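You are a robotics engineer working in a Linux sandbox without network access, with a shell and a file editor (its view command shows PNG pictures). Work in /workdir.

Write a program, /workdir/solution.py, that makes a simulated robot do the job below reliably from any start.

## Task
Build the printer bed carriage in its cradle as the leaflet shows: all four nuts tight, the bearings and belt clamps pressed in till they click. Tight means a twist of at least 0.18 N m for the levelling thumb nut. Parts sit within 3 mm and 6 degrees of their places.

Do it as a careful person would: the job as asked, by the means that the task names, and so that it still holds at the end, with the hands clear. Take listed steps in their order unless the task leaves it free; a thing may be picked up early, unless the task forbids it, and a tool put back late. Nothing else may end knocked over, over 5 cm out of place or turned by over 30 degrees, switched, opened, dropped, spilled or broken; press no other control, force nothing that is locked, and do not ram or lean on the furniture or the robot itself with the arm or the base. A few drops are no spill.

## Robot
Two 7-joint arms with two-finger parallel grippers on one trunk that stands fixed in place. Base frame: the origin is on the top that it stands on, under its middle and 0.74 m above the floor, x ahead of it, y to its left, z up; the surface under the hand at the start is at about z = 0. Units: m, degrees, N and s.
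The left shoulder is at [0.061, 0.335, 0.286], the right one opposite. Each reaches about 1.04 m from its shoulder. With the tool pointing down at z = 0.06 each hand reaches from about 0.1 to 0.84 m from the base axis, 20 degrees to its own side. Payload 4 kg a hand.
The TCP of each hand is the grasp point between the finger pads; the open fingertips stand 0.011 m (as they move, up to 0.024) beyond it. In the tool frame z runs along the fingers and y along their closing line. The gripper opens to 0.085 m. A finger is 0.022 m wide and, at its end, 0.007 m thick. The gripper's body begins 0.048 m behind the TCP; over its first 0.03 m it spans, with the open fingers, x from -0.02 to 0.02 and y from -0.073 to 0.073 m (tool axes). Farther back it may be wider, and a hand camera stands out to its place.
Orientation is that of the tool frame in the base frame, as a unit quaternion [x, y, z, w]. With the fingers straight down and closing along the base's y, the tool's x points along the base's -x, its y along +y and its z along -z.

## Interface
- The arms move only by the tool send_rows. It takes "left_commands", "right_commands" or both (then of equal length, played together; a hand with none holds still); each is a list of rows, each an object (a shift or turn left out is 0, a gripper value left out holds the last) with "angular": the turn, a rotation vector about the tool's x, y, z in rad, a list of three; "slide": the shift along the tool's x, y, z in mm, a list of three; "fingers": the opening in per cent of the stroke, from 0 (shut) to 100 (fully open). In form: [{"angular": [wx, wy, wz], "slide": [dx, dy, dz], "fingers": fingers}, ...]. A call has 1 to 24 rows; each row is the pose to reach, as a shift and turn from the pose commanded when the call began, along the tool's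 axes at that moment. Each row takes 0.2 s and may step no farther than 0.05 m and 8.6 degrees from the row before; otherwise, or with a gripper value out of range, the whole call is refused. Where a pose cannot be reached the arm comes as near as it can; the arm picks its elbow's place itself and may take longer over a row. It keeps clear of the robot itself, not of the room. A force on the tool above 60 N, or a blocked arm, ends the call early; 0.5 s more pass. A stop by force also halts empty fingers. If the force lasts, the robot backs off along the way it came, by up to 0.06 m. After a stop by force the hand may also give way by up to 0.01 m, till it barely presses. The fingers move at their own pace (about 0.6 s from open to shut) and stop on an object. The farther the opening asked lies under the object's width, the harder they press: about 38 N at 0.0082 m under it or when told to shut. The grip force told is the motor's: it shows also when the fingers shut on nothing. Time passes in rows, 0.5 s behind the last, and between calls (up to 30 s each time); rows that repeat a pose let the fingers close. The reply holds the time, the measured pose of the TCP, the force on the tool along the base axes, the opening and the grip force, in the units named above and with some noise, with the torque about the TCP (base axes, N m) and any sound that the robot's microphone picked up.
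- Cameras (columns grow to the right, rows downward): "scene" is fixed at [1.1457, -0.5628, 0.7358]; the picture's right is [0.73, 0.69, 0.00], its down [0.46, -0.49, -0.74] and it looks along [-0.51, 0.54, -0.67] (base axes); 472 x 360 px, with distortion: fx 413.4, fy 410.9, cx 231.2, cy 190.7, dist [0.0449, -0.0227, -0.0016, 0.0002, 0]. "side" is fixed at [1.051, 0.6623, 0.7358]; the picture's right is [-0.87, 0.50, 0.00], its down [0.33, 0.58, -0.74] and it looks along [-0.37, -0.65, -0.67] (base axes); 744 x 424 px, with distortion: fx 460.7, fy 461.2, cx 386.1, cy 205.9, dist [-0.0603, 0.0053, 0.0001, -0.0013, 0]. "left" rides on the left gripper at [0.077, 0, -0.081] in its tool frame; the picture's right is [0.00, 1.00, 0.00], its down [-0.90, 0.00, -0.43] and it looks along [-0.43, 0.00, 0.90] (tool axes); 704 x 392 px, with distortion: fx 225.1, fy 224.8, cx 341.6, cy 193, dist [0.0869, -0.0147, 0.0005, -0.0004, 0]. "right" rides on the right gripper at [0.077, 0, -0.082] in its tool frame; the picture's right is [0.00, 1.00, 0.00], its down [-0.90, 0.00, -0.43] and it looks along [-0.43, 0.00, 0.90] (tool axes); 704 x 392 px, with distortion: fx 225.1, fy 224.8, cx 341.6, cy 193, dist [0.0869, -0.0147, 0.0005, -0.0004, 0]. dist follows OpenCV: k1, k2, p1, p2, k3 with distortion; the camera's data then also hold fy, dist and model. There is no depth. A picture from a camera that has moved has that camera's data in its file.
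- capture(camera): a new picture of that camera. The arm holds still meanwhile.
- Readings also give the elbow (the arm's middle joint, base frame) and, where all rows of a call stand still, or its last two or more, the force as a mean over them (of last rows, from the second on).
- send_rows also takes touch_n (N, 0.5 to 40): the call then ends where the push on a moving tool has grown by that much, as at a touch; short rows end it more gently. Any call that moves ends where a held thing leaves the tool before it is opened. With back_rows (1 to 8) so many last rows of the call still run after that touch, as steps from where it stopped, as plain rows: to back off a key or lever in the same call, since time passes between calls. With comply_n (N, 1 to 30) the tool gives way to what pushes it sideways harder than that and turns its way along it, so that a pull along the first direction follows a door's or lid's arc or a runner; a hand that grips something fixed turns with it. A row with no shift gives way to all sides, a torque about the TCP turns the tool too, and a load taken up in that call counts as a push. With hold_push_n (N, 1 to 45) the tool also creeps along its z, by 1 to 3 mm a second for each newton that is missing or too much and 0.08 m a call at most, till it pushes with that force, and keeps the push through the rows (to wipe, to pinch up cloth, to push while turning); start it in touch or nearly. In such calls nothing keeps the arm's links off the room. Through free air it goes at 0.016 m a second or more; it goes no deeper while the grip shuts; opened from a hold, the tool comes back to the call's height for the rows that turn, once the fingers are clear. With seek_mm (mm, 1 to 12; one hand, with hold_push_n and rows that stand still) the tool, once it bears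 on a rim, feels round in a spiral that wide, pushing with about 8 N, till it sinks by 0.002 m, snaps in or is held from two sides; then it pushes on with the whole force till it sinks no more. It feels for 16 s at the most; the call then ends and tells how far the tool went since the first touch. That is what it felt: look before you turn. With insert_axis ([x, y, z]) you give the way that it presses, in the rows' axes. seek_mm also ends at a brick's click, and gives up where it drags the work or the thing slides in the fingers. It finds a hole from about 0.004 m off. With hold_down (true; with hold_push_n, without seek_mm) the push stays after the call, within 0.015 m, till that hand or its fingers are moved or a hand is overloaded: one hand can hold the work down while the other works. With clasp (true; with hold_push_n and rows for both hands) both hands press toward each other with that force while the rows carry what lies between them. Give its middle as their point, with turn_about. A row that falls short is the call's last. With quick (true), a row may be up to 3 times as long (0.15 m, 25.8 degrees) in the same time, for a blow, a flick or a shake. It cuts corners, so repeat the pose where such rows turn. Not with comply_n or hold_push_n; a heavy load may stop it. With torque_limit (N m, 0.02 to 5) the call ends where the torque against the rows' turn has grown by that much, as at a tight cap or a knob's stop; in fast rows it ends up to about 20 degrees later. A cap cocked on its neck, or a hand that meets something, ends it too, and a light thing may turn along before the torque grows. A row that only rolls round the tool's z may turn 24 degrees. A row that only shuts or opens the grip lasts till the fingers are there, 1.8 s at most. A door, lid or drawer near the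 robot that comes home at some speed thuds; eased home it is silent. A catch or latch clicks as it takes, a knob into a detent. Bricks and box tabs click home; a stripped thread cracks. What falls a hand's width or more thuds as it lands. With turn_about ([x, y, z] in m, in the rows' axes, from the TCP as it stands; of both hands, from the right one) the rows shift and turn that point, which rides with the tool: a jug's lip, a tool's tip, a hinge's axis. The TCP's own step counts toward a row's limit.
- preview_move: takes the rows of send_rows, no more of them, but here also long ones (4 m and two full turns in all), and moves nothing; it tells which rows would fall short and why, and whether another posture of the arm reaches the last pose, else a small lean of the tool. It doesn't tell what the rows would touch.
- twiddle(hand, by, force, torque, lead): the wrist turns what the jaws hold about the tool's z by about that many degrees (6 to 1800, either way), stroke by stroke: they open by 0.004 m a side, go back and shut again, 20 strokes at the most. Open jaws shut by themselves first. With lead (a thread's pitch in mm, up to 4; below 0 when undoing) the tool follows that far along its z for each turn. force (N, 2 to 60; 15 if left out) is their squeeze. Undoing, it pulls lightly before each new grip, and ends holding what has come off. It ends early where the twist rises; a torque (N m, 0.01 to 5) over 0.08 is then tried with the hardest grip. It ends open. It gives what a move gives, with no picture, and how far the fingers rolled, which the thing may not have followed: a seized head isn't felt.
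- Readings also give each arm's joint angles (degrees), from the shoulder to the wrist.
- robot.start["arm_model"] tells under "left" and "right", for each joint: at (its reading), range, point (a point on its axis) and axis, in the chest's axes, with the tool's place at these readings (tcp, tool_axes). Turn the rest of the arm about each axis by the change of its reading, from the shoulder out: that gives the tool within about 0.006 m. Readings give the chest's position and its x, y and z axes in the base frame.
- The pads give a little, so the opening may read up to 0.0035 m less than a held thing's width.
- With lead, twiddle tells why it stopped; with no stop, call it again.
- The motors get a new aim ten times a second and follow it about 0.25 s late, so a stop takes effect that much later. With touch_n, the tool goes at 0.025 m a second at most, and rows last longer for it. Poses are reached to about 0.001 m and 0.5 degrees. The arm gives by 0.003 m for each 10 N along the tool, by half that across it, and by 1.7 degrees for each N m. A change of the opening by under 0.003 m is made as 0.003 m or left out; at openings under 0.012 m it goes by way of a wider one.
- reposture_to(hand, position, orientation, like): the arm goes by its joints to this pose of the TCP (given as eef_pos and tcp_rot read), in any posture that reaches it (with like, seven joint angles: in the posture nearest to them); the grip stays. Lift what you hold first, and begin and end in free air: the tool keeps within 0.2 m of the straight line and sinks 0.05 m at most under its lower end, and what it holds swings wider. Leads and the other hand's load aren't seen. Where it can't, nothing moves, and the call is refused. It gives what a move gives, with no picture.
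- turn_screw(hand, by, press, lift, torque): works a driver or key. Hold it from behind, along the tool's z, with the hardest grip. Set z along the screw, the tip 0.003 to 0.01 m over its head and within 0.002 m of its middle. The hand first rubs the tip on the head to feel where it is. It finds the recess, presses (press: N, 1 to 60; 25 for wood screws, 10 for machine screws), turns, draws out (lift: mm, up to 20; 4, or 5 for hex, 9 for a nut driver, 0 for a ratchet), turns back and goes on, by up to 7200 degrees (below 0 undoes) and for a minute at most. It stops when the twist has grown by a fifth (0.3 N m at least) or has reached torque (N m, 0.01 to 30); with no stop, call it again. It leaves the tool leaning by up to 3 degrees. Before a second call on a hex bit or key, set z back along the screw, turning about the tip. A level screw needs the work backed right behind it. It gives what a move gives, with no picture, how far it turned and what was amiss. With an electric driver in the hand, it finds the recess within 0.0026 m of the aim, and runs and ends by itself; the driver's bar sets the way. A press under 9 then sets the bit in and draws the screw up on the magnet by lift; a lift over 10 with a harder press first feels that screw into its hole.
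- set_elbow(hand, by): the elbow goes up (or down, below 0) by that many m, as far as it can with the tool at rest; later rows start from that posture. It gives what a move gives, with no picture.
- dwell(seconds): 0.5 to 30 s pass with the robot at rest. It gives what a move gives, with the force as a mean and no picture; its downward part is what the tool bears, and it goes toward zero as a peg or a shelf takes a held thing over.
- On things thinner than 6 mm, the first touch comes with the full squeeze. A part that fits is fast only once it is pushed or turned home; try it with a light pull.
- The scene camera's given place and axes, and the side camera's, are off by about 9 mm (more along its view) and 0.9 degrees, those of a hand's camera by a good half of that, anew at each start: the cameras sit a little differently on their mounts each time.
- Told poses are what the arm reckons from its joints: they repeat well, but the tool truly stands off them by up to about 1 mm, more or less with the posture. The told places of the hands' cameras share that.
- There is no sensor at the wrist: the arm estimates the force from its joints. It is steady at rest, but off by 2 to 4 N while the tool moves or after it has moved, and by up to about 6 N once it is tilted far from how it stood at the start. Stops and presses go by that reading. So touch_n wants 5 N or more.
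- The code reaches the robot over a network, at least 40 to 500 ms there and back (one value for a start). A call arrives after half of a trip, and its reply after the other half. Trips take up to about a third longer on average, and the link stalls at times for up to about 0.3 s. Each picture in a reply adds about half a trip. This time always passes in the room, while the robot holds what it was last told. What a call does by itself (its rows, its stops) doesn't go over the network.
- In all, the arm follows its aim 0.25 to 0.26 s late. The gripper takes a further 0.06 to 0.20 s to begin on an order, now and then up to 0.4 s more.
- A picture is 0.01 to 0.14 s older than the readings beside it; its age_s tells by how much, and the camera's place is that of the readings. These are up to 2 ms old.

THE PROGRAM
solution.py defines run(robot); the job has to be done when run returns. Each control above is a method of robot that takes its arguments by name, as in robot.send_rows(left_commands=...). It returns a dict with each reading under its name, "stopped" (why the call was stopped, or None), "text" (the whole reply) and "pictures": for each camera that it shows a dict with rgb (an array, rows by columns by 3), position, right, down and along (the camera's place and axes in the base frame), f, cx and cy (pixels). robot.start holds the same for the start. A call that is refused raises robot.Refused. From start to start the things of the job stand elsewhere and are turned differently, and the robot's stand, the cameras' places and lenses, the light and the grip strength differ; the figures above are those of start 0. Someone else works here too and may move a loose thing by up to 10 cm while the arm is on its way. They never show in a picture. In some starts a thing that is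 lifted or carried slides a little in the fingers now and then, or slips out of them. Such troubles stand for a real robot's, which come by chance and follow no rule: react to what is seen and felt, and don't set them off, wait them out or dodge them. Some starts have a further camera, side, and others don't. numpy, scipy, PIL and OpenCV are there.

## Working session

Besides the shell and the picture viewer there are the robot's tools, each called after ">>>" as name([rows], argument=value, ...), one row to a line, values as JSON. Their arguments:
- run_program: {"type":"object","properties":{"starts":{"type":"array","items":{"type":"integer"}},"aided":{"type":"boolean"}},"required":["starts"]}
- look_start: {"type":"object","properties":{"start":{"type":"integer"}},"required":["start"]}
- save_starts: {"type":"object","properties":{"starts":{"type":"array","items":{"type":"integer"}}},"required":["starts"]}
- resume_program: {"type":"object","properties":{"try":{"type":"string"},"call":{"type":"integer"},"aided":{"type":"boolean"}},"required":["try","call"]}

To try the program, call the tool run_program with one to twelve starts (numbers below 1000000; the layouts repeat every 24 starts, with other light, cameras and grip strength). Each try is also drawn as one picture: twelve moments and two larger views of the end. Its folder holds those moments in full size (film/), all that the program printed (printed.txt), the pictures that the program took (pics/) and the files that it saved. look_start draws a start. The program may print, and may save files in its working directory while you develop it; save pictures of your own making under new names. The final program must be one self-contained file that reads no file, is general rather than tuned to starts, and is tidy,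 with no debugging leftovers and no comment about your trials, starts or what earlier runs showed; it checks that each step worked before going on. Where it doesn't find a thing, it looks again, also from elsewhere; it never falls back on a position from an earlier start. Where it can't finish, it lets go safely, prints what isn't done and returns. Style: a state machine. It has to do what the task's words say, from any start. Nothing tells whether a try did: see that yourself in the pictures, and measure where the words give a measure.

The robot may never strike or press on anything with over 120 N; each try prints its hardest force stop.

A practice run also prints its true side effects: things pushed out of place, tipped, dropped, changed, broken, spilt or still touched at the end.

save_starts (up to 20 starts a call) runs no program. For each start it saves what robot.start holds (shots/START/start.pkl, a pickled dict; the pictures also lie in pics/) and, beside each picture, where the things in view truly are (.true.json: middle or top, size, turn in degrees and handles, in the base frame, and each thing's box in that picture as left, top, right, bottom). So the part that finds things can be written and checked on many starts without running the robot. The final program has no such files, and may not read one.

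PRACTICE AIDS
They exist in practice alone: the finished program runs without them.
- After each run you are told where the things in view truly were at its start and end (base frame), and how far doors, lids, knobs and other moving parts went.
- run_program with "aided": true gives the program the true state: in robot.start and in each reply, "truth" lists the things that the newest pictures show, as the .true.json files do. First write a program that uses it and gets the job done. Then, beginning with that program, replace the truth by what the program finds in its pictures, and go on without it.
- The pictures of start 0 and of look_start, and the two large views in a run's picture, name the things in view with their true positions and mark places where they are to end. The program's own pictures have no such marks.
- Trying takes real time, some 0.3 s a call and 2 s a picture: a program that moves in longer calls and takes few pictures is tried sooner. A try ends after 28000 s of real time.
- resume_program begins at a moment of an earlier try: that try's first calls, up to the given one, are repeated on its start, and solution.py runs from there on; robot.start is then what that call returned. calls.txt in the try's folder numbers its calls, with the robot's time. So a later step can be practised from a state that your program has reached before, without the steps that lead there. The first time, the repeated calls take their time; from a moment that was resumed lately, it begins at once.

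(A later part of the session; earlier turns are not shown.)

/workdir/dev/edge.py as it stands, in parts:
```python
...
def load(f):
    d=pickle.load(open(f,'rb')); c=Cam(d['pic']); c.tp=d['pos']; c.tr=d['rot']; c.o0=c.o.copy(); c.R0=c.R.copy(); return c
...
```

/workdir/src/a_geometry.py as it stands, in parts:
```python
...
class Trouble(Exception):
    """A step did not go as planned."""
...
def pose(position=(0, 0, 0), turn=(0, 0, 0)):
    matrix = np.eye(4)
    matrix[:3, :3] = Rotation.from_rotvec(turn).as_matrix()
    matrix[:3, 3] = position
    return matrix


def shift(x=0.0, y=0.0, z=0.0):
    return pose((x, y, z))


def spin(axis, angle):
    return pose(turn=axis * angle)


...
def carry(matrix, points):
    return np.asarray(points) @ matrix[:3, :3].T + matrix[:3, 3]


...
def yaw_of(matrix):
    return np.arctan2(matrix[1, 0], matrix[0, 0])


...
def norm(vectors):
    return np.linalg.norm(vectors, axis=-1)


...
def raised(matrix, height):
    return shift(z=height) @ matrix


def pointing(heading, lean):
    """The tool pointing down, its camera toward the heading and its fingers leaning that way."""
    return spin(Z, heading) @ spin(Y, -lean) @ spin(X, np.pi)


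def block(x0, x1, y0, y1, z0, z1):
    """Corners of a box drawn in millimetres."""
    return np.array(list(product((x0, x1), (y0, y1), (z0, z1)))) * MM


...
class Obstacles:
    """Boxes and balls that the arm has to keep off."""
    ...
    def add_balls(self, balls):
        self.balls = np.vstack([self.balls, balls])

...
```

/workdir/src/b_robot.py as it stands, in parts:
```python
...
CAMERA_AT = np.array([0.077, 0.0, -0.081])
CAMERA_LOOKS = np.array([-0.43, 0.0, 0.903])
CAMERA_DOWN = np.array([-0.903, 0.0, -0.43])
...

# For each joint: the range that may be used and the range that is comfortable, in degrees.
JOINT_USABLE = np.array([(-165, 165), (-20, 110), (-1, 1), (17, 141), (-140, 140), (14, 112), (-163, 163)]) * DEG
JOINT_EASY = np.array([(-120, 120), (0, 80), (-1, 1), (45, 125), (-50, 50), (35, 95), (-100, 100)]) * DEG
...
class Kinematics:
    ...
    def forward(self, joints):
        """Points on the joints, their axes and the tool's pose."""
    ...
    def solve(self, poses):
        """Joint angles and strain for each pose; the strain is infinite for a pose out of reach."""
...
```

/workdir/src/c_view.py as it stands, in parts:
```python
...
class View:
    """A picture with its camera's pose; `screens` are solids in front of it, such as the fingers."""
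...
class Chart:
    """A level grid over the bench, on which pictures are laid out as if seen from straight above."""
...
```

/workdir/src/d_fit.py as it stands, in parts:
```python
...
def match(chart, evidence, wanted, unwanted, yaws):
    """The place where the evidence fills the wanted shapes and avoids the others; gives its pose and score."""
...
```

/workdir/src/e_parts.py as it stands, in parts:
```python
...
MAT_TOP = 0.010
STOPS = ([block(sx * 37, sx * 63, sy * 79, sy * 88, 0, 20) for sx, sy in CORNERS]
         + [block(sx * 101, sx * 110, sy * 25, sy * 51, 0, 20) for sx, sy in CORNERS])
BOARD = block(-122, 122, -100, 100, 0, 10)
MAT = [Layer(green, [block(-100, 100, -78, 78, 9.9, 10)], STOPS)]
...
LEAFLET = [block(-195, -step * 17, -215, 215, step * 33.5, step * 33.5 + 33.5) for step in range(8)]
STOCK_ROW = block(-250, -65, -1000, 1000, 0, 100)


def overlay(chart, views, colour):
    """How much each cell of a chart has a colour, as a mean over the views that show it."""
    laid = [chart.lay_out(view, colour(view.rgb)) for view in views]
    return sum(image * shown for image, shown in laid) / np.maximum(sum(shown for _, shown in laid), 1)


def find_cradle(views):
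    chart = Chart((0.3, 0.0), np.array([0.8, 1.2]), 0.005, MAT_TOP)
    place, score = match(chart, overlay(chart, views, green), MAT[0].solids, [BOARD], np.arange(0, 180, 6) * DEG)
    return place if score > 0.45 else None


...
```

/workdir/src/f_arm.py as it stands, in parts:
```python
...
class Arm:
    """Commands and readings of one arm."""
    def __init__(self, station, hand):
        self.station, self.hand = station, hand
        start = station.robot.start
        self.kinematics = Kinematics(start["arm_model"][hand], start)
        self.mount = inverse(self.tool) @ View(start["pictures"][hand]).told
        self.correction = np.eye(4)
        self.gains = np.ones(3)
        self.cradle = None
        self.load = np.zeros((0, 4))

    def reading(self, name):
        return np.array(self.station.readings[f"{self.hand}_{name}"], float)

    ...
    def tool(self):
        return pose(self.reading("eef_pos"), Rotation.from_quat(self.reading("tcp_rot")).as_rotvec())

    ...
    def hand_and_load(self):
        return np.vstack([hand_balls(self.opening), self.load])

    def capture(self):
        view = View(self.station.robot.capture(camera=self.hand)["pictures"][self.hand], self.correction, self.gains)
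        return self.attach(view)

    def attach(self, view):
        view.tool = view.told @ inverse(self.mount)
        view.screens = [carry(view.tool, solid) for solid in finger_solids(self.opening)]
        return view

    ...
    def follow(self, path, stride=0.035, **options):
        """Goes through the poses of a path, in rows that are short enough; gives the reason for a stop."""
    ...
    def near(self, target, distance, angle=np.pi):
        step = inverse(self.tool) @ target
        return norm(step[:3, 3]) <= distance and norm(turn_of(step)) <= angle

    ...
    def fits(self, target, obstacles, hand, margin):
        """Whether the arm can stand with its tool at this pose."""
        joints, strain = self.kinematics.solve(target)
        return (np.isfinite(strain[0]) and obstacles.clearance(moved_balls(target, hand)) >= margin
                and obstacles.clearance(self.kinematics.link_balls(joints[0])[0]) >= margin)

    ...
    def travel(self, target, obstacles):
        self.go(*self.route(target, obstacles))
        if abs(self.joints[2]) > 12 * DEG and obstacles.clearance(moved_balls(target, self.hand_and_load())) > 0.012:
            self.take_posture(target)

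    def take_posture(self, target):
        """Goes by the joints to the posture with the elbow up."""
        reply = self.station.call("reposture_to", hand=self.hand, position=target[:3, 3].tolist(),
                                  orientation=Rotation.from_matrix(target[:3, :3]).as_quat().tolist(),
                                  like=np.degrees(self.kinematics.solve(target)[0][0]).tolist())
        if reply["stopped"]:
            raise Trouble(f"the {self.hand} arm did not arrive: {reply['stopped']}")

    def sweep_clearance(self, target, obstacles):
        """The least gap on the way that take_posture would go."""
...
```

View /workdir/start0/pics/000_scene.png

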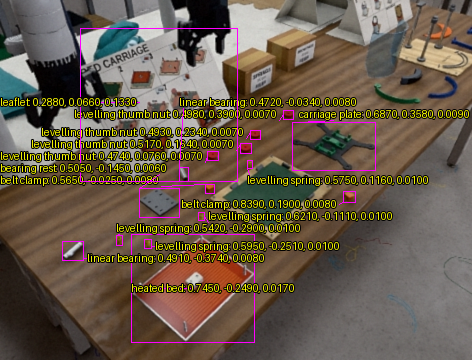

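View /workdir/start0/pics/000_side.png

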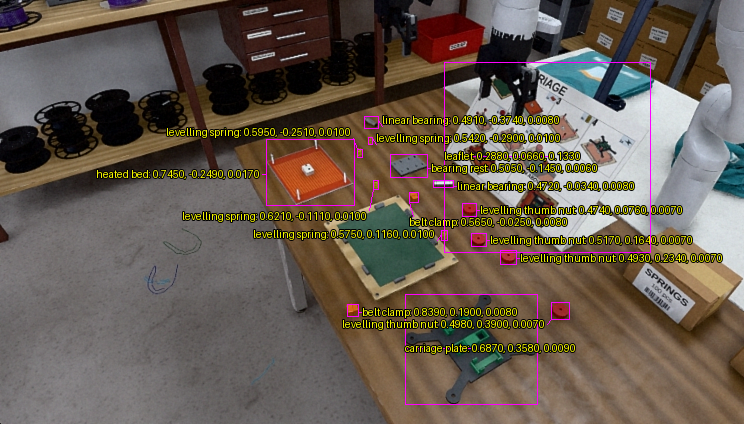

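```bash
cd /workdir && cat dev/truth.py dev/mont.py dev/t_start.py dev/plot.py; ls shots/0 shots/0/pics; ls runs/005_start0 runs/006_start0; cat solution.py | head -60
```

```text
import json,glob
def truth(s):
    T={}
    for f in glob.glob(f'/workdir/shots/{s}/pics/*.true.json'):
        for t in json.load(open(f))['things']:
            T[(t['name'],tuple(t['centre']))]=t
    return [T[k] for k in sorted(T)]
if __name__=='__main__':
    import pickle
    for s in range(24):
        d=pickle.load(open(f'/workdir/shots/{s}/start.pkl','rb'))
        print('==',s,{c:(p['rgb'].shape[:2],p['f']) for c,p in d['pictures'].items()},d['left_eef_pos'],d['right_eef_pos'],d['chest position'])
        if s<5:
          for t in truth(s): print('  ',t['name'],t['centre'],t['size'],t['yaw'],t['tilt'],t['foot_top_z'],{k:v for k,v in t.items() if k not in('name','centre','size','yaw','tilt','foot_top_z','box')})
import sys
from PIL import Image
def mont(files,out,cols=2,scale=1.0,crop=None):
    ims=[Image.open(f).convert('RGB') for f in files]
    if crop: ims=[i.crop(crop) for i in ims]
    ims=[i.resize((int(i.width*scale),int(i.height*scale)),Image.LANCZOS) for i in ims]
    W=max(i.width for i in ims);H=max(i.height for i in ims)
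    im=Image.new('RGB',(W*cols,H*((len(ims)+cols-1)//cols)))
    for k,i in enumerate(ims): im.paste(i,((k%cols)*W,(k//cols)*H))
    im.save(out)
if __name__=='__main__':
    crop=None if sys.argv[3]=='-' else tuple(map(int,sys.argv[3].split(',')))
    mont(sys.argv[4:],'/workdir/v/a.png',int(sys.argv[1]),float(sys.argv[2]),crop)
import sys,pickle,glob,time
exec(''.join(open(f).read() for f in sorted(glob.glob('/workdir/src/[a-e]_*.py'))))
from truth import truth
np.set_printoptions(precision=3,suppress=True)
cr=pickle.load(open('cradles.pkl','rb'))
for s in range(24):
  d=pickle.load(open(f'/workdir/shots/{s}/start.pkl','rb')); o=[]
  for cams in (('left','right','scene','side'),('left','right','scene')):
    vs=[]
    for n in cams:
        v=View(d['pictures'][n]); vs.append(v)
        if n in('left','right'):
            T=pose(d[n+'_eef_pos'],Rotation.from_quat(d[n+'_tcp_rot']).as_rotvec()); v.screens=[carry(T,x) for x in finger_solids(0.085)]
    t0=time.time()
    c=find_cradle(vs); l=find_leaflet(vs,c)
    lt=[t for t in truth(s) if t['name']=='leaflet'][0]; a=np.radians(lt['yaw']-90); f=np.array(lt['centre'][:2])+0.0965*np.array([np.cos(a),np.sin(a)])
    o+=[np.round((c[:2,3]-cr[s][:2])*1e3),round(yaw_of(c)/DEG),None if l is None else (np.round((l[:2,3]-f)*1e3),round((yaw_of(l)-a)/DEG)),'|']
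  print(s,*o,'%.1f'%(time.time()-t0))
from truth import truth
import numpy as np, cv2, pickle
W=480;H=300;S=400
im=np.full((H*6,W*4,3),255,np.uint8)
col={'bearing rest':(120,120,120),'belt clamp':(0,140,255),'carriage plate':(0,120,0),'heated bed':(0,60,220),'leaflet':(200,200,200),'levelling spring':(0,200,200),'levelling thumb nut':(0,0,255),'linear bearing':(255,0,0)}
for s in range(24):
    ox,oy=(s%4)*W,(s//4)*H
    P=lambda x,y:(int(ox+W/2+y*S),int(oy+(x-0.2)*S))
    cv2.rectangle(im,(ox,oy),(ox+W-1,oy+H-1),(0,0,0),1)
    cv2.putText(im,str(s),(ox+5,oy+20),0,.6,(0,0,0),1)
    T=truth(s)
    print(s,len(T),[ (t['name'][:8],t['centre'][:2],t['yaw']) for t in T if t['name'] in('heated bed','carriage plate')], [(t['name'],t['centre'],t['tilt']) for t in T if t['foot_top_z'][0]>0.001 or t['tilt']!=(90 if t['name']=='belt clamp' else 0)], [t['name'] for t in T if t['name'] not in col])
    for t in T:
        a=np.radians(t['yaw']);u=np.array([np.cos(a),np.sin(a)]);v=np.array([-u[1],u[0]]);c=np.array(t['centre'][:2])
        pts=[P(*(c+i*u*t['size'][0]/2+j*v*t['size'][1]/2)) for i,j in((1,1),(1,-1),(-1,-1),(-1,1))]
        cv2.polylines(im,[np.array(pts)],True,col.get(t['name'],(0,0,0)),2)
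    cv2.line(im,P(0.2,0),P(0.95,0),(220,220,220),1)
cv2.imwrite('/workdir/v/layouts.png',im)
shots/0:
pics
start.pkl

shots/0/pics:
000_left.json
000_left.png
000_left.true.json
000_right.json
000_right.png
000_right.true.json
000_scene.json
000_scene.png
000_scene.true.json
000_side.json
000_side.png
000_side.true.json
runs/005_start0:
bed0.pkl
bed0.png
bed1.pkl
bed1.png
bed2.pkl
bed2.png
calls.txt
clamp0.pkl
clamp0.png
clamp1.pkl
clamp1.png
clamp2.pkl
clamp2.png
clamp3.pkl
clamp3.png
clamp4.pkl
clamp4.png
cradle0.pkl
cradle0.png
cradle1.pkl
cradle1.png
cradle2.pkl
cradle2.png
film
film.png
nut0.pkl
nut0.png
nut1.pkl
nut1.png
pics
plate0.pkl
plate0.png
plate1.pkl
plate1.png
plate2.pkl
plate2.png
plate3.pkl
plate3.png
plate4.pkl
plate4.png
printed.txt
rest0.pkl
rest0.png
rest1.pkl
rest1.png
solution.py
spring0.pkl
spring0.png

runs/006_start0:
b0.pkl
b0.png
b1.pkl
b1.png
b2.pkl
b2.png
b3.pkl
b3.png
b4.pkl
b4.png
c0.pkl
c0.png
c1.pkl
c1.png
c2.pkl
c2.png
c3.pkl
c3.png
c4.pkl
c4.png
c5.pkl
c5.png
c6.pkl
c6.png
c7.pkl
c7.png
c8.pkl
c8.png
calls.txt
d0.pkl
d0.png
d1.pkl
d1.png
d2.pkl
d2.png
d3.pkl
d3.png
f0.pkl
f0.png
f15.pkl
f15.png
f30.pkl
f30.png
f50.pkl
f50.png
f85.pkl
f85.png
film
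film.png
k0.pkl
k0.png
k1.pkl
k1.png
k2.pkl
k2.png
k3.pkl
k3.png
k4.pkl
k4.png
n0.pkl
n0.png
p0.pkl
p0.png
p1.pkl
p1.png
p2.pkl
p2.png
p3.pkl
p3.png
p4.pkl
p4.png
pics
printed.txt
r0.pkl
r0.png
scene0.pkl
scene0.png
side0.pkl
side0.png
solution.py
import numpy as np
from scipy.spatial.transform import Rotation as Rot
UP = np.array([0.0, 0.0, 1.0])

def turn(axis, angle):
    """Rotation matrix about a unit axis, angle in radians."""
    x, y, z = axis
    k = np.array([[0, -z, y], [z, 0, -x], [-y, x, 0]])
    return np.eye(3) + np.sin(angle) * k + (1 - np.cos(angle)) * (k @ k)

def rz(a): return turn((0, 0, 1), a)
def ry(a): return turn((0, 1, 0), a)
def rx(a): return turn((1, 0, 0), a)

def tool_rot(heading, lean):
    """Tool axes with the camera on the side of `heading` and the fingers leaning that way (radians)."""
    return rz(heading) @ ry(-lean) @ np.diag([1.0, -1.0, -1.0])

class Kinematics:
    def __init__(self, model, chest, chest_axes):
        frame = np.array(chest_axes, float).T
        self.points = np.array(model['point']) @ frame.T + chest
        self.axes = np.array(model['axis']) @ frame.T
        self.axes /= np.linalg.norm(self.axes, axis=1, keepdims=True)
        self.at = np.radians(model['at'])
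        self.limits = np.radians(model['range'])
        self.tcp = frame @ model['tcp'] + chest
        self.tool = Rot.from_matrix(frame @ np.array(model['tool_axes']).T).as_matrix()
        self.points, self.axes, self.tcp, self.tool = self.forward(np.zeros(7))
        self.at = np.zeros(7)
        self.sign = np.sign(self.axes[:, 2] + self.axes[:, 1])
        self.shoulder = np.array([*self.points[0, :2], self.points[1, 2]])
        self.upper = self.points[3, 2] - self.points[1, 2]
        self.fore = self.points[5, 2] - self.points[3, 2]
        self.hand = self.tcp[2] - self.points[5, 2]
        self.offset = self.points[5, 1] - self.points[0, 1]

    def forward(self, q):
        rot, shift = np.eye(3), np.zeros(3)
        points, axes = [], []
        for point, axis, angle in zip(self.points, self.axes, q - self.at):
            points.append(rot @ point + shift)
            axes.append(rot @ axis)
            step = turn(axis, angle)
            shift = shift + rot @ (point - step @ point)
            rot = rot @ step
        return np.array(points), np.array(axes), rot @ self.tcp + shift, rot @ self.tool

    def inverse(self, pos, rot):
        """Elbow-up joint angles for a tool pose, or None when it is out of reach."""
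        wrist = pos - self.hand * rot[:, 2] - self.shoulder
        flat = np.hypot(wrist[0], wrist[1])
        if flat < 0.12:
            return None
        swing = np.arctan2(wrist[1], wrist[0]) - np.arcsin(self.offset / flat)
        out = np.sqrt(flat ** 2 - self.offset ** 2)
        cos = (out ** 2 + wrist[2] ** 2 - self.upper ** 2 - self.fore ** 2) / (2 * self.upper * self.fore)
        if abs(cos) > 1:
            return None
        elbow = np.arccos(cos)
```

```bash
cd /workdir && python3 dev/mont.py 2 1 - runs/005_start0/plate2.png runs/005_start0/plate3.png runs/005_start0/clamp2.png runs/005_start0/nut1.png runs/005_start0/rest1.png runs/006_start0/b2.png && ls runs/004_start0 runs/003_start7; cat dev/lib1.py | tail -90
```

```text
runs/003_start7:
pics

runs/004_start0:
calls.txt
film
film.png
leaf0.pkl
leaf0.png
leaf1.pkl
leaf1.png
leaf2.pkl
leaf2.png
leaf3.pkl
leaf3.png
leaf4.pkl
leaf4.png
leaf5.pkl
leaf5.png
leaf6.pkl
leaf6.png
pics
printed.txt
solution.py
        points, axes = [], []
        for point, axis, angle in zip(self.points, self.axes, q - self.at):
            points.append(rot @ point + shift)
            axes.append(rot @ axis)
            step = turn(axis, angle)
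            shift = shift + rot @ (point - step @ point)
            rot = rot @ step
        return np.array(points), np.array(axes), rot @ self.tcp + shift, rot @ self.tool

    def inverse(self, pos, rot):
        """Elbow-up joint angles for a tool pose, or None when it is out of reach."""
        wrist = pos - self.hand * rot[:, 2] - self.shoulder
        flat = np.hypot(wrist[0], wrist[1])
        if flat < 0.12:
            return None
        swing = np.arctan2(wrist[1], wrist[0]) - np.arcsin(self.offset / flat)
        out = np.sqrt(flat ** 2 - self.offset ** 2)
        cos = (out ** 2 + wrist[2] ** 2 - self.upper ** 2 - self.fore ** 2) / (2 * self.upper * self.fore)
        if abs(cos) > 1:
            return None
        elbow = np.arccos(cos)
        lift = np.arctan2(out, wrist[2]) - np.arctan2(self.fore * np.sin(elbow), self.upper + self.fore * cos)
        m = (rz(swing) @ ry(lift + elbow)).T @ rot @ self.tool.T
        q = [swing, lift, 0.0, elbow, np.arctan2(m[1, 2], m[0, 2]), np.arccos(np.clip(m[2, 2], -1, 1)),
             np.arctan2(m[2, 1], -m[2, 0])]
        return np.array(q) * self.sign
import numpy as np, cv2, pickle, json
from scipy.spatial.transform import Rotation as Rot

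def down(yaw, tilt=0.0):
    """tool pointing down; yaw 0: tool x = -base x. tilt>0 leans the fingers toward -tool x"""
    R = Rot.from_euler('z', yaw, degrees=True).as_matrix() @ np.diag([-1., 1., -1.])
    return R @ Rot.from_euler('y', -tilt, degrees=True).as_matrix()

class Bot:
    def __init__(s, robot):
        s.r = robot; s.last = robot.start; s.n = 0
    def pos(s, h): return np.array(s.last[h + '_eef_pos'], float)
    def rot(s, h): return Rot.from_quat(s.last[h + '_tcp_rot']).as_matrix()
    def call(s, name, **k):
        s.last = getattr(s.r, name)(**k); return s.last
    def rows(s, h, p, R=None, step=0.04, ang=8.0, fingers=None):
        p0, R0 = s.pos(h), s.rot(h)
        if R is None: R = R0
        d = R0.T @ (np.array(p) - p0); w = Rot.from_matrix(R0.T @ R).as_rotvec()
        n = max(1, int(np.ceil(max(np.linalg.norm(d) / step, np.degrees(np.linalg.norm(w)) / ang))))
        out = []
        for i in range(1, n + 1):
            r = {'slide': list(d * 1000 * i / n), 'angular': list(w * i / n)}
            if fingers is not None: r['fingers'] = fingers
            out.append(r)
        return out
    def move(s, h, p, R=None, step=0.04, fingers=None, **k):
        if R is None: R = s.rot(h)
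        for _ in range(8):
            rows = s.rows(h, p, R, step, fingers=fingers)
            r = s.call('send_rows', **{h + '_commands': rows[:24]}, **k)
            if len(rows) <= 24 or r['stopped']: break
        return r
    def grip(s, h, w):
        return s.call('send_rows', **{h + '_commands': [{'fingers': float(np.clip(w / 0.085 * 100, 0, 100))}]})
    def snap(s, h, name):
        r = s.r.capture(camera=h)
        p = r['pictures'][h]
        pickle.dump({'pic': p, 'pos': s.pos(h) if h in('left','right') else None, 'rot': s.rot(h) if h in('left','right') else None, 'truth': r.get('truth')}, open(name + '.pkl', 'wb'))
        cv2.imwrite(name + '.png', p['rgb'][:, :, ::-1])
        return r
import time
D=np.radians
CAM=np.array([0.077,0,-0.081]); LOOK=np.array([-0.43,0,0.903])
class Bot2(Bot):
    def __init__(s,robot):
        Bot.__init__(s,robot)
        st=robot.start
        if 'arm_model' in st:
            s.k={h:Kinematics(st['arm_model'][h],np.array(st['chest position']),st['chest axes']) for h in('left','right')}
    def q(s,h): return np.array(s.last[h+'_joint angles'])
    def jump(s,h,p,R):
        q=s.k[h].inverse(np.array(p,float),R)
        if q is None: print('unreachable',p); return False
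        t=s.last['clock']
        try: s.call('reposture_to',hand=h,position=list(map(float,p)),orientation=list(Rot.from_matrix(R).as_quat()),like=list(np.degrees(q)))
        except s.r.Refused as e: print('refused',e); return False
        print('jump %.1fs'%(s.last['clock']-t),np.round(s.q(h)-np.degrees(q),1),np.round((s.pos(h)-p)*1000,1),np.round(np.degrees(q)),s.last['stopped'])
        return True
    def view(s,h,name,target,heading,lean,dist,roll=0):
        R=tool_rot(D(heading),D(lean))
        p=np.array(target)-dist*(R@LOOK)-R@CAM
        if s.jump(h,p,R@rz(D(roll))):
            s.call('dwell',seconds=0.5); s.snap(h,name)
```

View /workdir/v/a.png

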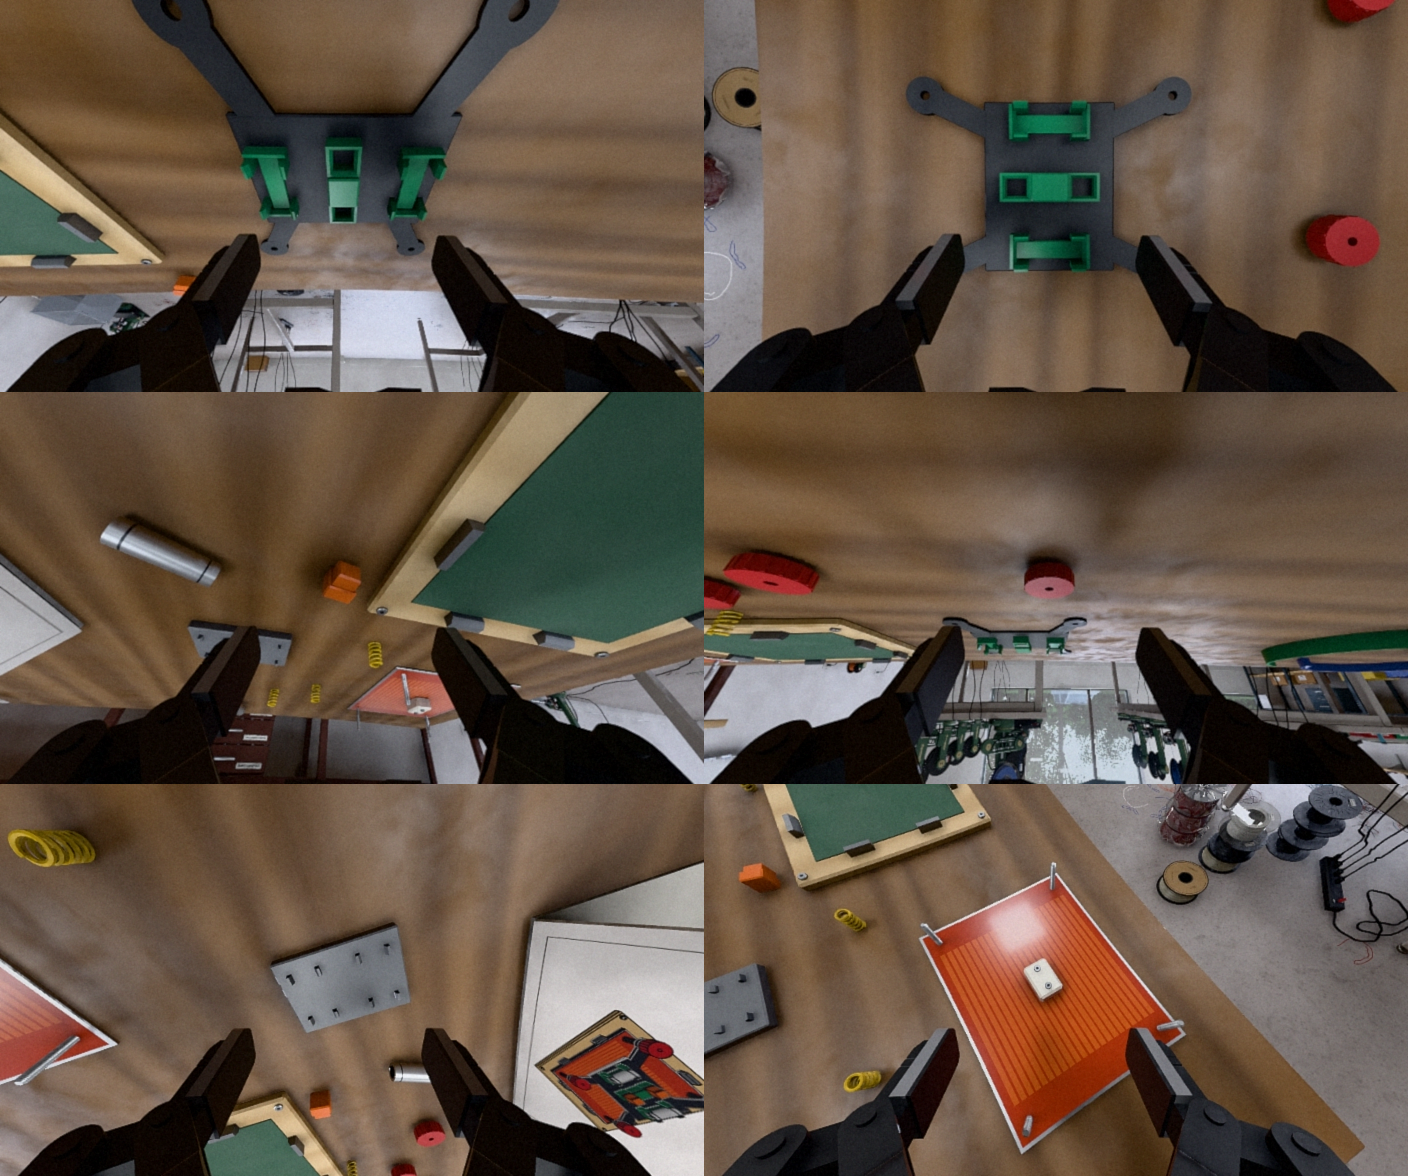

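```bash
cd /workdir && python3 dev/mont.py 2 1 - runs/004_start0/leaf1.png runs/004_start0/leaf2.png runs/004_start0/leaf3.png runs/004_start0/leaf4.png runs/004_start0/leaf5.png runs/004_start0/leaf6.png
```

```text
(no output)
```

View /workdir/v/a.png

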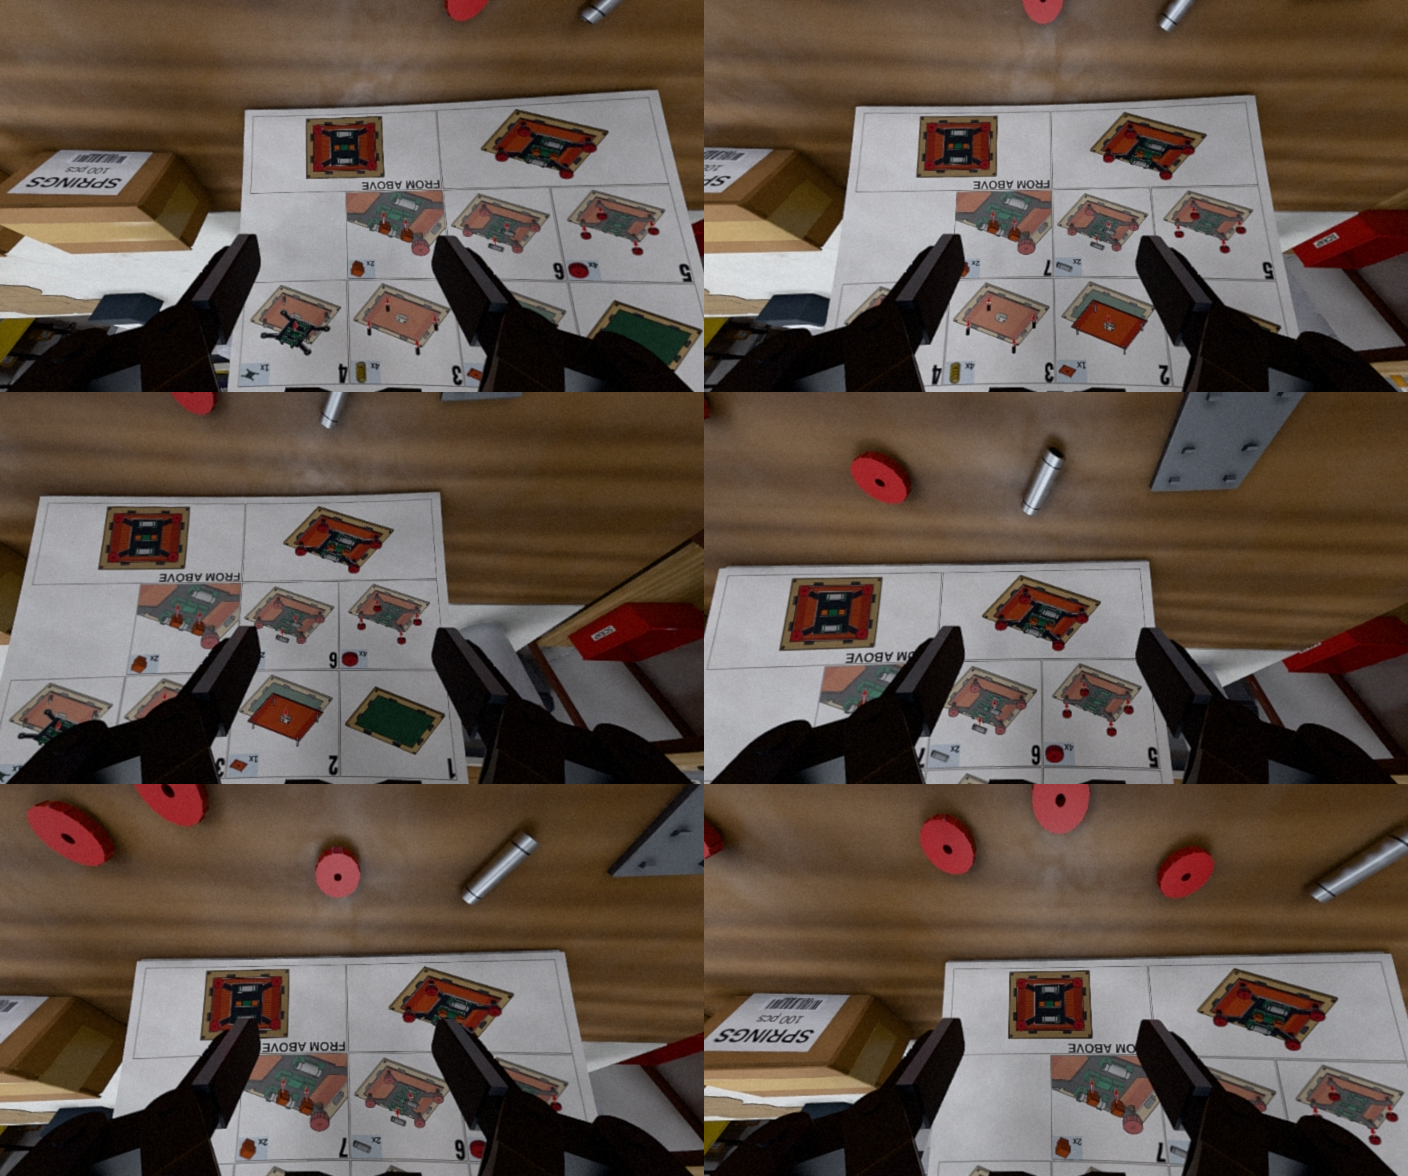

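```bash
cd /workdir && df -h . /tmp | cat; ls runs/006_start0/pics | head -8; cat runs/006_start0/pics/$(ls runs/006_start0/pics | grep json | sed -n 9p); echo; head -c 900 runs/006_start0/calls.txt; echo; python3 - <<'E'
import pickle,numpy as np
for s in (0,1,2,7,9):
    d=pickle.load(open(f'/workdir/shots/{s}/start.pkl','rb'))
    print(s,d['left_eef_pos'],d['left_joint angles'],d['right_eef_pos'],d['right_joint angles'])
print(d.keys()); print(d['arm_model']['left']['range']); print({k:v for k,v in d['pictures']['left'].items() if k!='rgb'})
E
python3 -c "import scipy,cv2,numpy,sys;print(scipy.__version__,cv2.__version__,numpy.__version__,sys.version)"; which pyflakes flake8 pycodestyle
```

```text
Filesystem      Size  Used Avail Use% Mounted on
/dev/vda        252G  1.6G   80G   2% /
/dev/vda        252G  1.6G   80G   2% /
000_left.json
000_left.png
000_right.json
000_right.png
000_scene.json
000_scene.png
000_side.json
000_side.png
{"position": [0.6903, 0.0648, 0.1809], "right": [0.0001, -1.0, -0.0008], "down": [-0.9999, -0.0001, 0.0112], "along": [-0.0112, 0.0008, -0.9999], "f": 225.1, "cx": 341.6, "cy": 193.0, "fy": 224.8, "dist": [0.0869, -0.0147, 0.0005, -0.0004, 0], "model": "radial", "age_s": 0.122}
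1 8.0 s reposture_to
2 9.0 s dwell
3 9.1 s capture
4 12.8 s reposture_to
5 13.9 s dwell
6 13.9 s capture
7 20.8 s reposture_to
8 21.9 s dwell
9 21.9 s capture
10 33.1 s reposture_to
11 34.2 s dwell
12 34.2 s capture
13 44.7 s reposture_to
14 45.8 s dwell
15 45.8 s capture
16 52.6 s reposture_to
17 53.6 s dwell
18 53.7 s capture
19 63.9 s reposture_to
20 65.0 s dwell
21 65.0 s capture
22 71.7 s reposture_to
23 72.7 s dwell
24 72.8 s capture
25 79.6 s reposture_to
26 80.7 s dwell
27 80.7 s capture
28 86.7 s reposture_to
29 87.8 s dwell
30 87.8 s capture
31 98.0 s reposture_to
32 99.1 s dwell
33 99.1 s capture
34 112.1 s reposture_to
35 113.2 s dwell
36 113.2 s capture
37 127.3 s reposture_to
38 128.3 s dwell
39 128.4 s capture
40 132.2 s reposture_to
41 133.2 s dwell
42 133.3 s capture
43 138.0 s reposture_to
44 139.0 s dwell
45 139.1 s capture
46 143.3 s reposture_to
47 144.4 s dwell
48 1
0 [0.4514, 0.087, 0.291] [12.9, 24.5, -28.7, 81.6, 11.8, 76.9, 137.9] [0.4673, -0.2771, 0.2738] [-39.8, 39.7, -83.1, 92.4, 39.6, 83.8, 133.5]
1 [0.4533, 0.0757, 0.3487] [20.5, 22.9, -19.6, 71.3, 7.5, 86.9, 141.0] [0.444, -0.3135, 0.282] [-49.0, 40.7, -90.9, 96.0, 40.8, 86.0, 134.4]
2 [0.4752, 0.2636, 0.2689] [-21.2, 22.8, -43.0, 91.9, 16.2, 71.7, 155.4] [0.4518, -0.0844, 0.2388] [18.4, 25.8, -20.2, 88.0, 9.3, 67.9, 139.8]
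7 [0.5387, -0.0705, 0.3193] [40.8, 48.8, 4.0, 29.1, -3.1, 102.2, 141.2] [0.0645, -0.8009, 0.2384] [-86.8, 25.2, 4.3, 87.0, -2.0, 67.9, -88.6]
9 [0.4976, 0.2998, 0.2492] [-34.5, 33.7, -62.4, 90.6, 30.7, 74.6, 147.8] [0.4406, -0.1324, 0.3125] [1.2, 20.8, -37.5, 84.5, 12.7, 78.9, 140.6]
dict_keys(['stopped', 'text', 'clock', 'left_eef_pos', 'left_tcp_rot', 'left_force', 'left_torque', 'left_width', 'left_grasp_force', 'left_joint angles', 'left_elbow', 'right_eef_pos', 'right_tcp_rot', 'right_force', 'right_torque', 'right_width', 'right_grasp_force', 'right_joint angles', 'right_elbow', 'chest position', 'chest axes', 'pictures', 'arm_model'])
[[-175.0, 175.0], [-126.0, 126.0], [-175.0, 175.0], [2.0, 145.0], [-175.0, 175.0], [-117.0, 117.0], [-175.0, 175.0]]
{'position': array([0.4203, 0.299 , 0.3312]), 'right': array([1.6e-03, 1.0e+00, 9.0e-04]), 'down': array([ 0.9024, -0.0018,  0.4309]), 'along': array([ 4.309e-01,  1.000e-04, -9.024e-01]), 'f': 225.1, 'cx': 341.6, 'cy': 193.0, 'fy': 224.8, 'dist': array([ 0.0869, -0.0147,  0.0005, -0.0004,  0.    ]), 'model': 'radial', 'age_s': 0.121}
1.16.1 4.12.0 2.3.5 3.13.15 (main, Aug  5 2026, 12:25:43) [GCC 15.3.0]which: no pyflakes in (/usr/local/sbin:/usr/local/bin:/usr/sbin:/usr/bin:/sbin:/bin)
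which: no flake8 in (/usr/local/sbin:/usr/local/bin:/usr/sbin:/usr/bin:/sbin:/bin)
which: no pycodestyle in (/usr/local/sbin:/usr/local/bin:/usr/sbin:/usr/bin:/sbin:/bin)
```

```bash
cd /workdir && python3 dev/mont.py 2 1 - shots/7/pics/000_scene.png shots/7/pics/000_side.png shots/7/pics/000_left.png shots/7/pics/000_right.png
```

```text
(no output)
```

View /workdir/v/a.png

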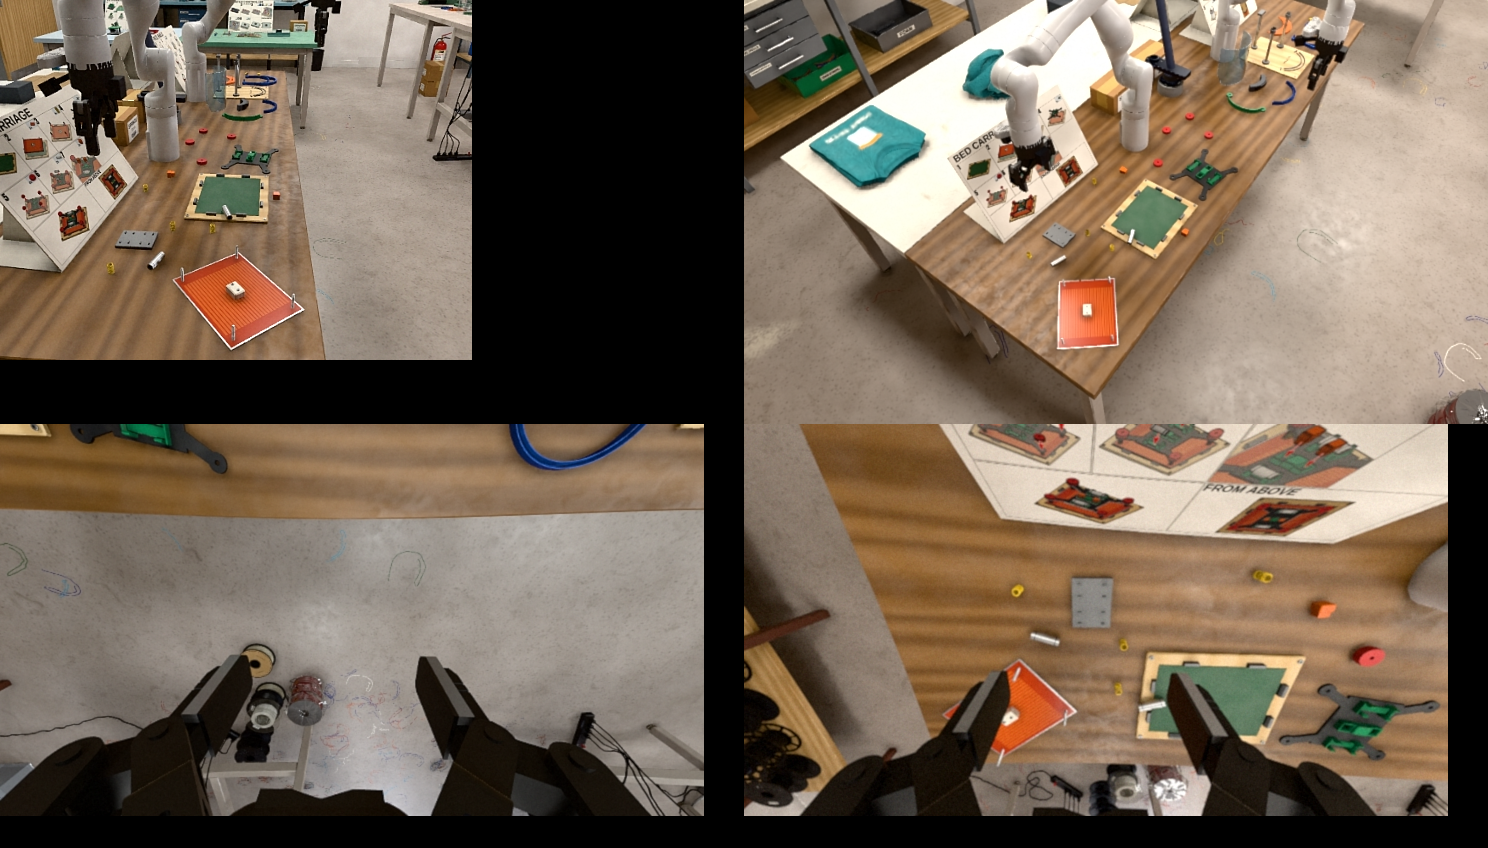

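```bash
cd /workdir && cat > src/g_station.py <<'E'
# ---------------------------------------------------------------- the workplace

class Station:
    """The robot at its bench, and what is known of the things on the bench."""

    def __init__(self, robot):
        self.robot = robot
        self.readings = dict(robot.start)
        self.arms = [Arm(self, hand) for hand in ("left", "right")]
        self.working = []
        self.cradle = self.bench = self.leaflet = None
        self.parts = []

    def call(self, name, **arguments):
        try:
            reply = getattr(self.robot, name)(**arguments)
        except self.robot.Refused as refusal:
            raise Trouble(f"{name} was refused: {refusal}") from refusal
        self.readings.update(reply)
        return reply

    def obstacles(self, arm, without=(), parked=False):
        """All that this arm has to keep off; with `parked`, the other arm is taken to be out of the way."""
        room = Obstacles()
        room.add(np.eye(4), [TRUNK])
        if self.cradle is not None:
            room.add(self.cradle, [BOARD, *STOPS])
            room.add(self.bench, SURROUNDINGS)
            room.add(*((self.bench, LEAFLET_ANYWHERE) if self.leaflet is None else (self.leaflet, LEAFLET)))
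        for other in self.arms:
            room.add_balls(np.array([(*other.kinematics.shoulder[:2], z, 0.05) for z in np.arange(0, 0.21, 0.04)]))
            if other is not arm and not (parked and other in self.working):
                balls = other.balls(other.joints, other.hand_and_load())
                room.add_balls(balls[balls[:, 3] > 0] + (0, 0, 0, 0.02))
        for part in self.parts:
            if part not in without:
                room.add(part.pose, part.kind.bulk)
        return room

    def park(self, arm):
        if not arm.near(arm.parking, 0.02):
            arm.travel(arm.parking, self.obstacles(arm))

    def make_way(self, arm):
        for other in self.working:
            if other is not arm:
                self.park(other)

    def unfold(self, arm):
        """Takes an arm from whatever posture it is in to its parking place, with the elbow up."""
        if arm.tool[2, 3] < arm.parking[2, 3]:
            arm.follow([raised(arm.tool, arm.parking[2, 3] - arm.tool[2, 3])])
        if arm.sweep_clearance(arm.parking, self.obstacles(arm)) < 0.005:
            raise Trouble(f"the {arm.hand} arm has no room to unfold")
        arm.take_posture(arm.parking)

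    def look(self, arm, choices):
        """A picture from the best of some tool poses, given with their costs; None if the arm can reach none."""
        self.make_way(arm)
        room, hand = self.obstacles(arm), arm.hand_and_load()
        poses, costs = zip(*choices)
        costs = costs + arm.kinematics.solve(poses)[1]
        for index in np.argsort(costs)[:min(60, np.isfinite(costs).sum())]:
            if arm.fits(poses[index], room, hand, 0.02):
                arm.travel(poses[index], room)
                return arm.capture()
        return None

    def nearest_arm(self, point):
        return min(self.working, key=lambda arm: norm(arm.kinematics.shoulder[:2] - point[:2]))

    def look_down(self, point, distance, arm=None, heading=None):
        """A picture of a point from as nearly straight above as the arm can manage."""
        sight = CAMERA_LOOKS - 0.1 * CAMERA_DOWN
        choices = [(pose(point) @ pointing(turn, lean) @ pose(-distance * sight - CAMERA_AT),
                    3 * (lean - 22 * DEG) ** 2 + (0 if heading is None else 1 - np.cos(turn - heading)))
                   for turn in np.arange(0, 360, 15) * DEG for lean in np.arange(-30, 61, 7.5) * DEG]
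        return self.look(arm or self.nearest_arm(point), choices)

    def calibrate(self, arm):
        """Views the cradle with the hand rolled to several sides, and finds how its camera sits."""
        centre = self.cradle[:3, 3] + MAT_TOP * Z
        outward = centre[:2] - arm.kinematics.shoulder[:2]
        heading = np.arctan2(outward[1], outward[0])
        views = []
        for swing, roll, distance in ((0, -100, 0.11), (35, -30, 0.16), (0, 0, 0.08), (-35, 30, 0.16), (0, 100, 0.11)):
            views.append(self.look(arm, [
                (pose(centre) @ pointing(heading + swing * DEG, lean) @ spin(Z, roll * DEG) @ shift(z=-distance),
                 2 * lean ** 2) for lean in np.arange(-40, 61, 5) * DEG]))
        views = [view for view in views if view is not None]
        if len(views) < 3:
            raise Trouble(f"the {arm.hand} arm cannot view the cradle")
        arm.correction, arm.cradle = calibrate(views, find_cradle(views, self.cradle))
        return views
E
python3 - <<'E'
import re
p='/workdir/src/e_parts.py'; s=open(p).read()
s=s.replace('''STOCK_ROW = block(-250, -65, -1000, 1000, 0, 100)
''','''
# The bench's frame is the cradle's middle, with x away from the robot. Stock stands behind the work,
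# and other people's things beside it.
SURROUNDINGS = [block(-600, -365, -700, 700, 0, 100), block(-600, 250, 660, 1500, 0, 270)]
LEAFLET_ANYWHERE = [solid * (1, 1.7, 1) - (0.27, 0, 0) for solid in LEAFLET]
''')
s=s.replace('''def find_cradle(views):
    chart = Chart((0.3, 0.0), np.array([0.8, 1.2]), 0.005, MAT_TOP)
    place, score = match(chart, overlay(chart, views, green), MAT[0].solids, [BOARD], np.arange(0, 180, 6) * DEG)
    return place if score > 0.45 else None
''','''def find_cradle(views, near=None):
    if near is None:
        chart, yaws = Chart((0.3, 0.0), np.array([0.8, 1.2]), 0.005, MAT_TOP), np.arange(0, 180, 6) * DEG
    else:
        chart, yaws = Chart(near[:2, 3], 0.2, 0.002, MAT_TOP), yaw_of(near) + np.arange(-12, 13) * DEG
    place, score = match(chart, overlay(chart, views, green), MAT[0].solids, [BOARD], yaws)
    if score < 0.45:
        raise Trouble("the cradle is not in sight")
    return place
''')
open(p,'w').write(s)
p='/workdir/src/b_robot.py'; s=open(p).read()
s=s.replace('''
# For each joint: the range''','''TRUNK = block(-70, 70, -70, 70, 0, 900)

# For each joint: the range''')
open(p,'w').write(s)
p='/workdir/src/f_arm.py'; s=open(p).read()
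s=s.replace('''        self.load = np.zeros((0, 4))
''','''        self.load = np.zeros((0, 4))
        outward = np.sign(self.kinematics.shoulder[1]) * 35 * DEG
        self.parking = shift(*self.kinematics.shoulder[:2]) @ spin(Z, outward) @ shift(0.4, 0, 0.33) @ pointing(0, 0)
''')
open(p,'w').write(s)
E
cat > dev/build.py <<'E'
import sys,glob
parts=[open(f).read().rstrip('\n')+'\n' for f in sorted(glob.glob('/workdir/src/*.py'))]+[open('/workdir/dev/'+f).read() for f in sys.argv[1:]]
src='\n\n'.join(parts)
compile(src,'solution.py','exec')
open('/workdir/solution.py','w').write(src); print(len(src.splitlines()),'lines')
E
cat > dev/hooks.py <<'E'
# ---- development hooks
import pickle, time, traceback
np.set_printoptions(precision=3, suppress=True, linewidth=200)
DEV = {'calls': 0, 'views': 0}
_capture = Arm.capture
def _dev_capture(self):
    view = _capture(self)
    DEV['views'] += 1
    view.number = DEV['views']
    pickle.dump({**view.__dict__, 'hand': self.hand, 'opening': self.opening, 'joints': self.joints}, open(f'view{view.number:03d}.pkl', 'wb'))
    return view
Arm.capture = _dev_capture
E
cat > dev/x_survey.py <<'E'
def run(robot):
    st = Station(robot)
    try:
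        views = [View(p) for n, p in robot.start['pictures'].items() if n not in ('left', 'right')]
        views += [a.attach(View(robot.start['pictures'][a.hand])) for a in st.arms]
        st.cradle = find_cradle(views)
        st.bench = st.cradle @ spin(Z, -90 * DEG)
        st.working = [a for a in st.arms if norm(a.kinematics.shoulder[:2] - st.cradle[:2, 3]) < 0.88]
        for a in st.working: st.unfold(a)
        info = {}
        for a in st.working:
            vs = st.calibrate(a)
            st.cradle = a.cradle; st.bench = st.cradle @ spin(Z, -90 * DEG)
            info[a.hand] = dict(correction=a.correction, cradle=a.cradle, calib=[v.number for v in vs], survey=[])
            for x, y in ((0.03, 0.3), (-0.18, 0.3), (0.03, -0.3), (-0.18, -0.3)):
                p = carry(st.bench, (x, y, 0))
                if st.nearest_arm(p) is a:
                    v = st.look_down(p, 0.33, a, 0.0)
                    if v is not None: info[a.hand]['survey'].append(v.number)
                    print(a.hand, np.round(np.degrees(a.joints)), st.readings['clock'], v is not None)
        pickle.dump(info, open('info.pkl', 'wb'))
    except Exception:
        traceback.print_exc(); print(traceback.format_exc()[-600:])
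E
python3 dev/build.py hooks.py x_survey.py
cat > /tmp/t.py <<'E'
import pickle
exec(open('/workdir/solution.py').read())
d=pickle.load(open('/workdir/shots/0/start.pkl','rb'))
class R: start=d
st=Station(R)
for a in st.arms:
    k=a.kinematics
    print(k.shoulder,k.upper_arm,k.forearm,k.hand,k.signs, (k.forward(a.joints)[2]-a.tool)[:3,3])
    for P in (a.parking, shift(0.7,0.1,0.1)@pointing(-0.3,0.4)@spin(Z,1.0)):
        q,s=k.solve(P); print(np.degrees(q),s,(k.forward(q[0])[2]-P)[:3].round(3).tolist())
E
python3 /tmp/t.py
```

```text
821 lines
[0.06  0.33  0.286] 0.4207591729773875 0.3143674651211772 0.3095000184604184 [-1.  1.  1.  1.  1.  1.  1.] [ 0.     0.    -0.001]
[[-35.     12.472   0.     87.999   0.001  79.528   0.   ]] [0.] [[0.0, -0.0, -0.0, 0.001], [-0.0, -0.0, 0.0, -0.001], [0.0, -0.0, 0.0, 0.0]]
[[20.329 46.983  0.    79.696  2.411 30.454 52.324]] [0.044] [[-0.0, -0.0, -0.0, -0.0], [-0.0, 0.0, -0.0, -0.001], [-0.0, -0.0, 0.0, 0.0]]
[ 0.06  -0.33   0.286] 0.4207955371168926 0.31438711081446713 0.309500244107932 [ 1.  1. -1.  1. -1.  1. -1.] [-0.  0.  0.]
[[-35.     12.469  -0.     88.008  -0.002  79.526  -0.012]] [0.] [[-0.0, -0.0, 0.0, 0.001], [-0.0, 0.0, 0.0, 0.001], [-0.0, -0.0, 0.0, 0.0]]
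[[  41.563   68.661   -0.      31.201   20.876   69.093 -121.681]] [0.839] [[-0.0, -0.0, 0.0, -0.001], [-0.0, 0.0, 0.0, 0.001], [-0.0, -0.0, -0.0, -0.0]]
```

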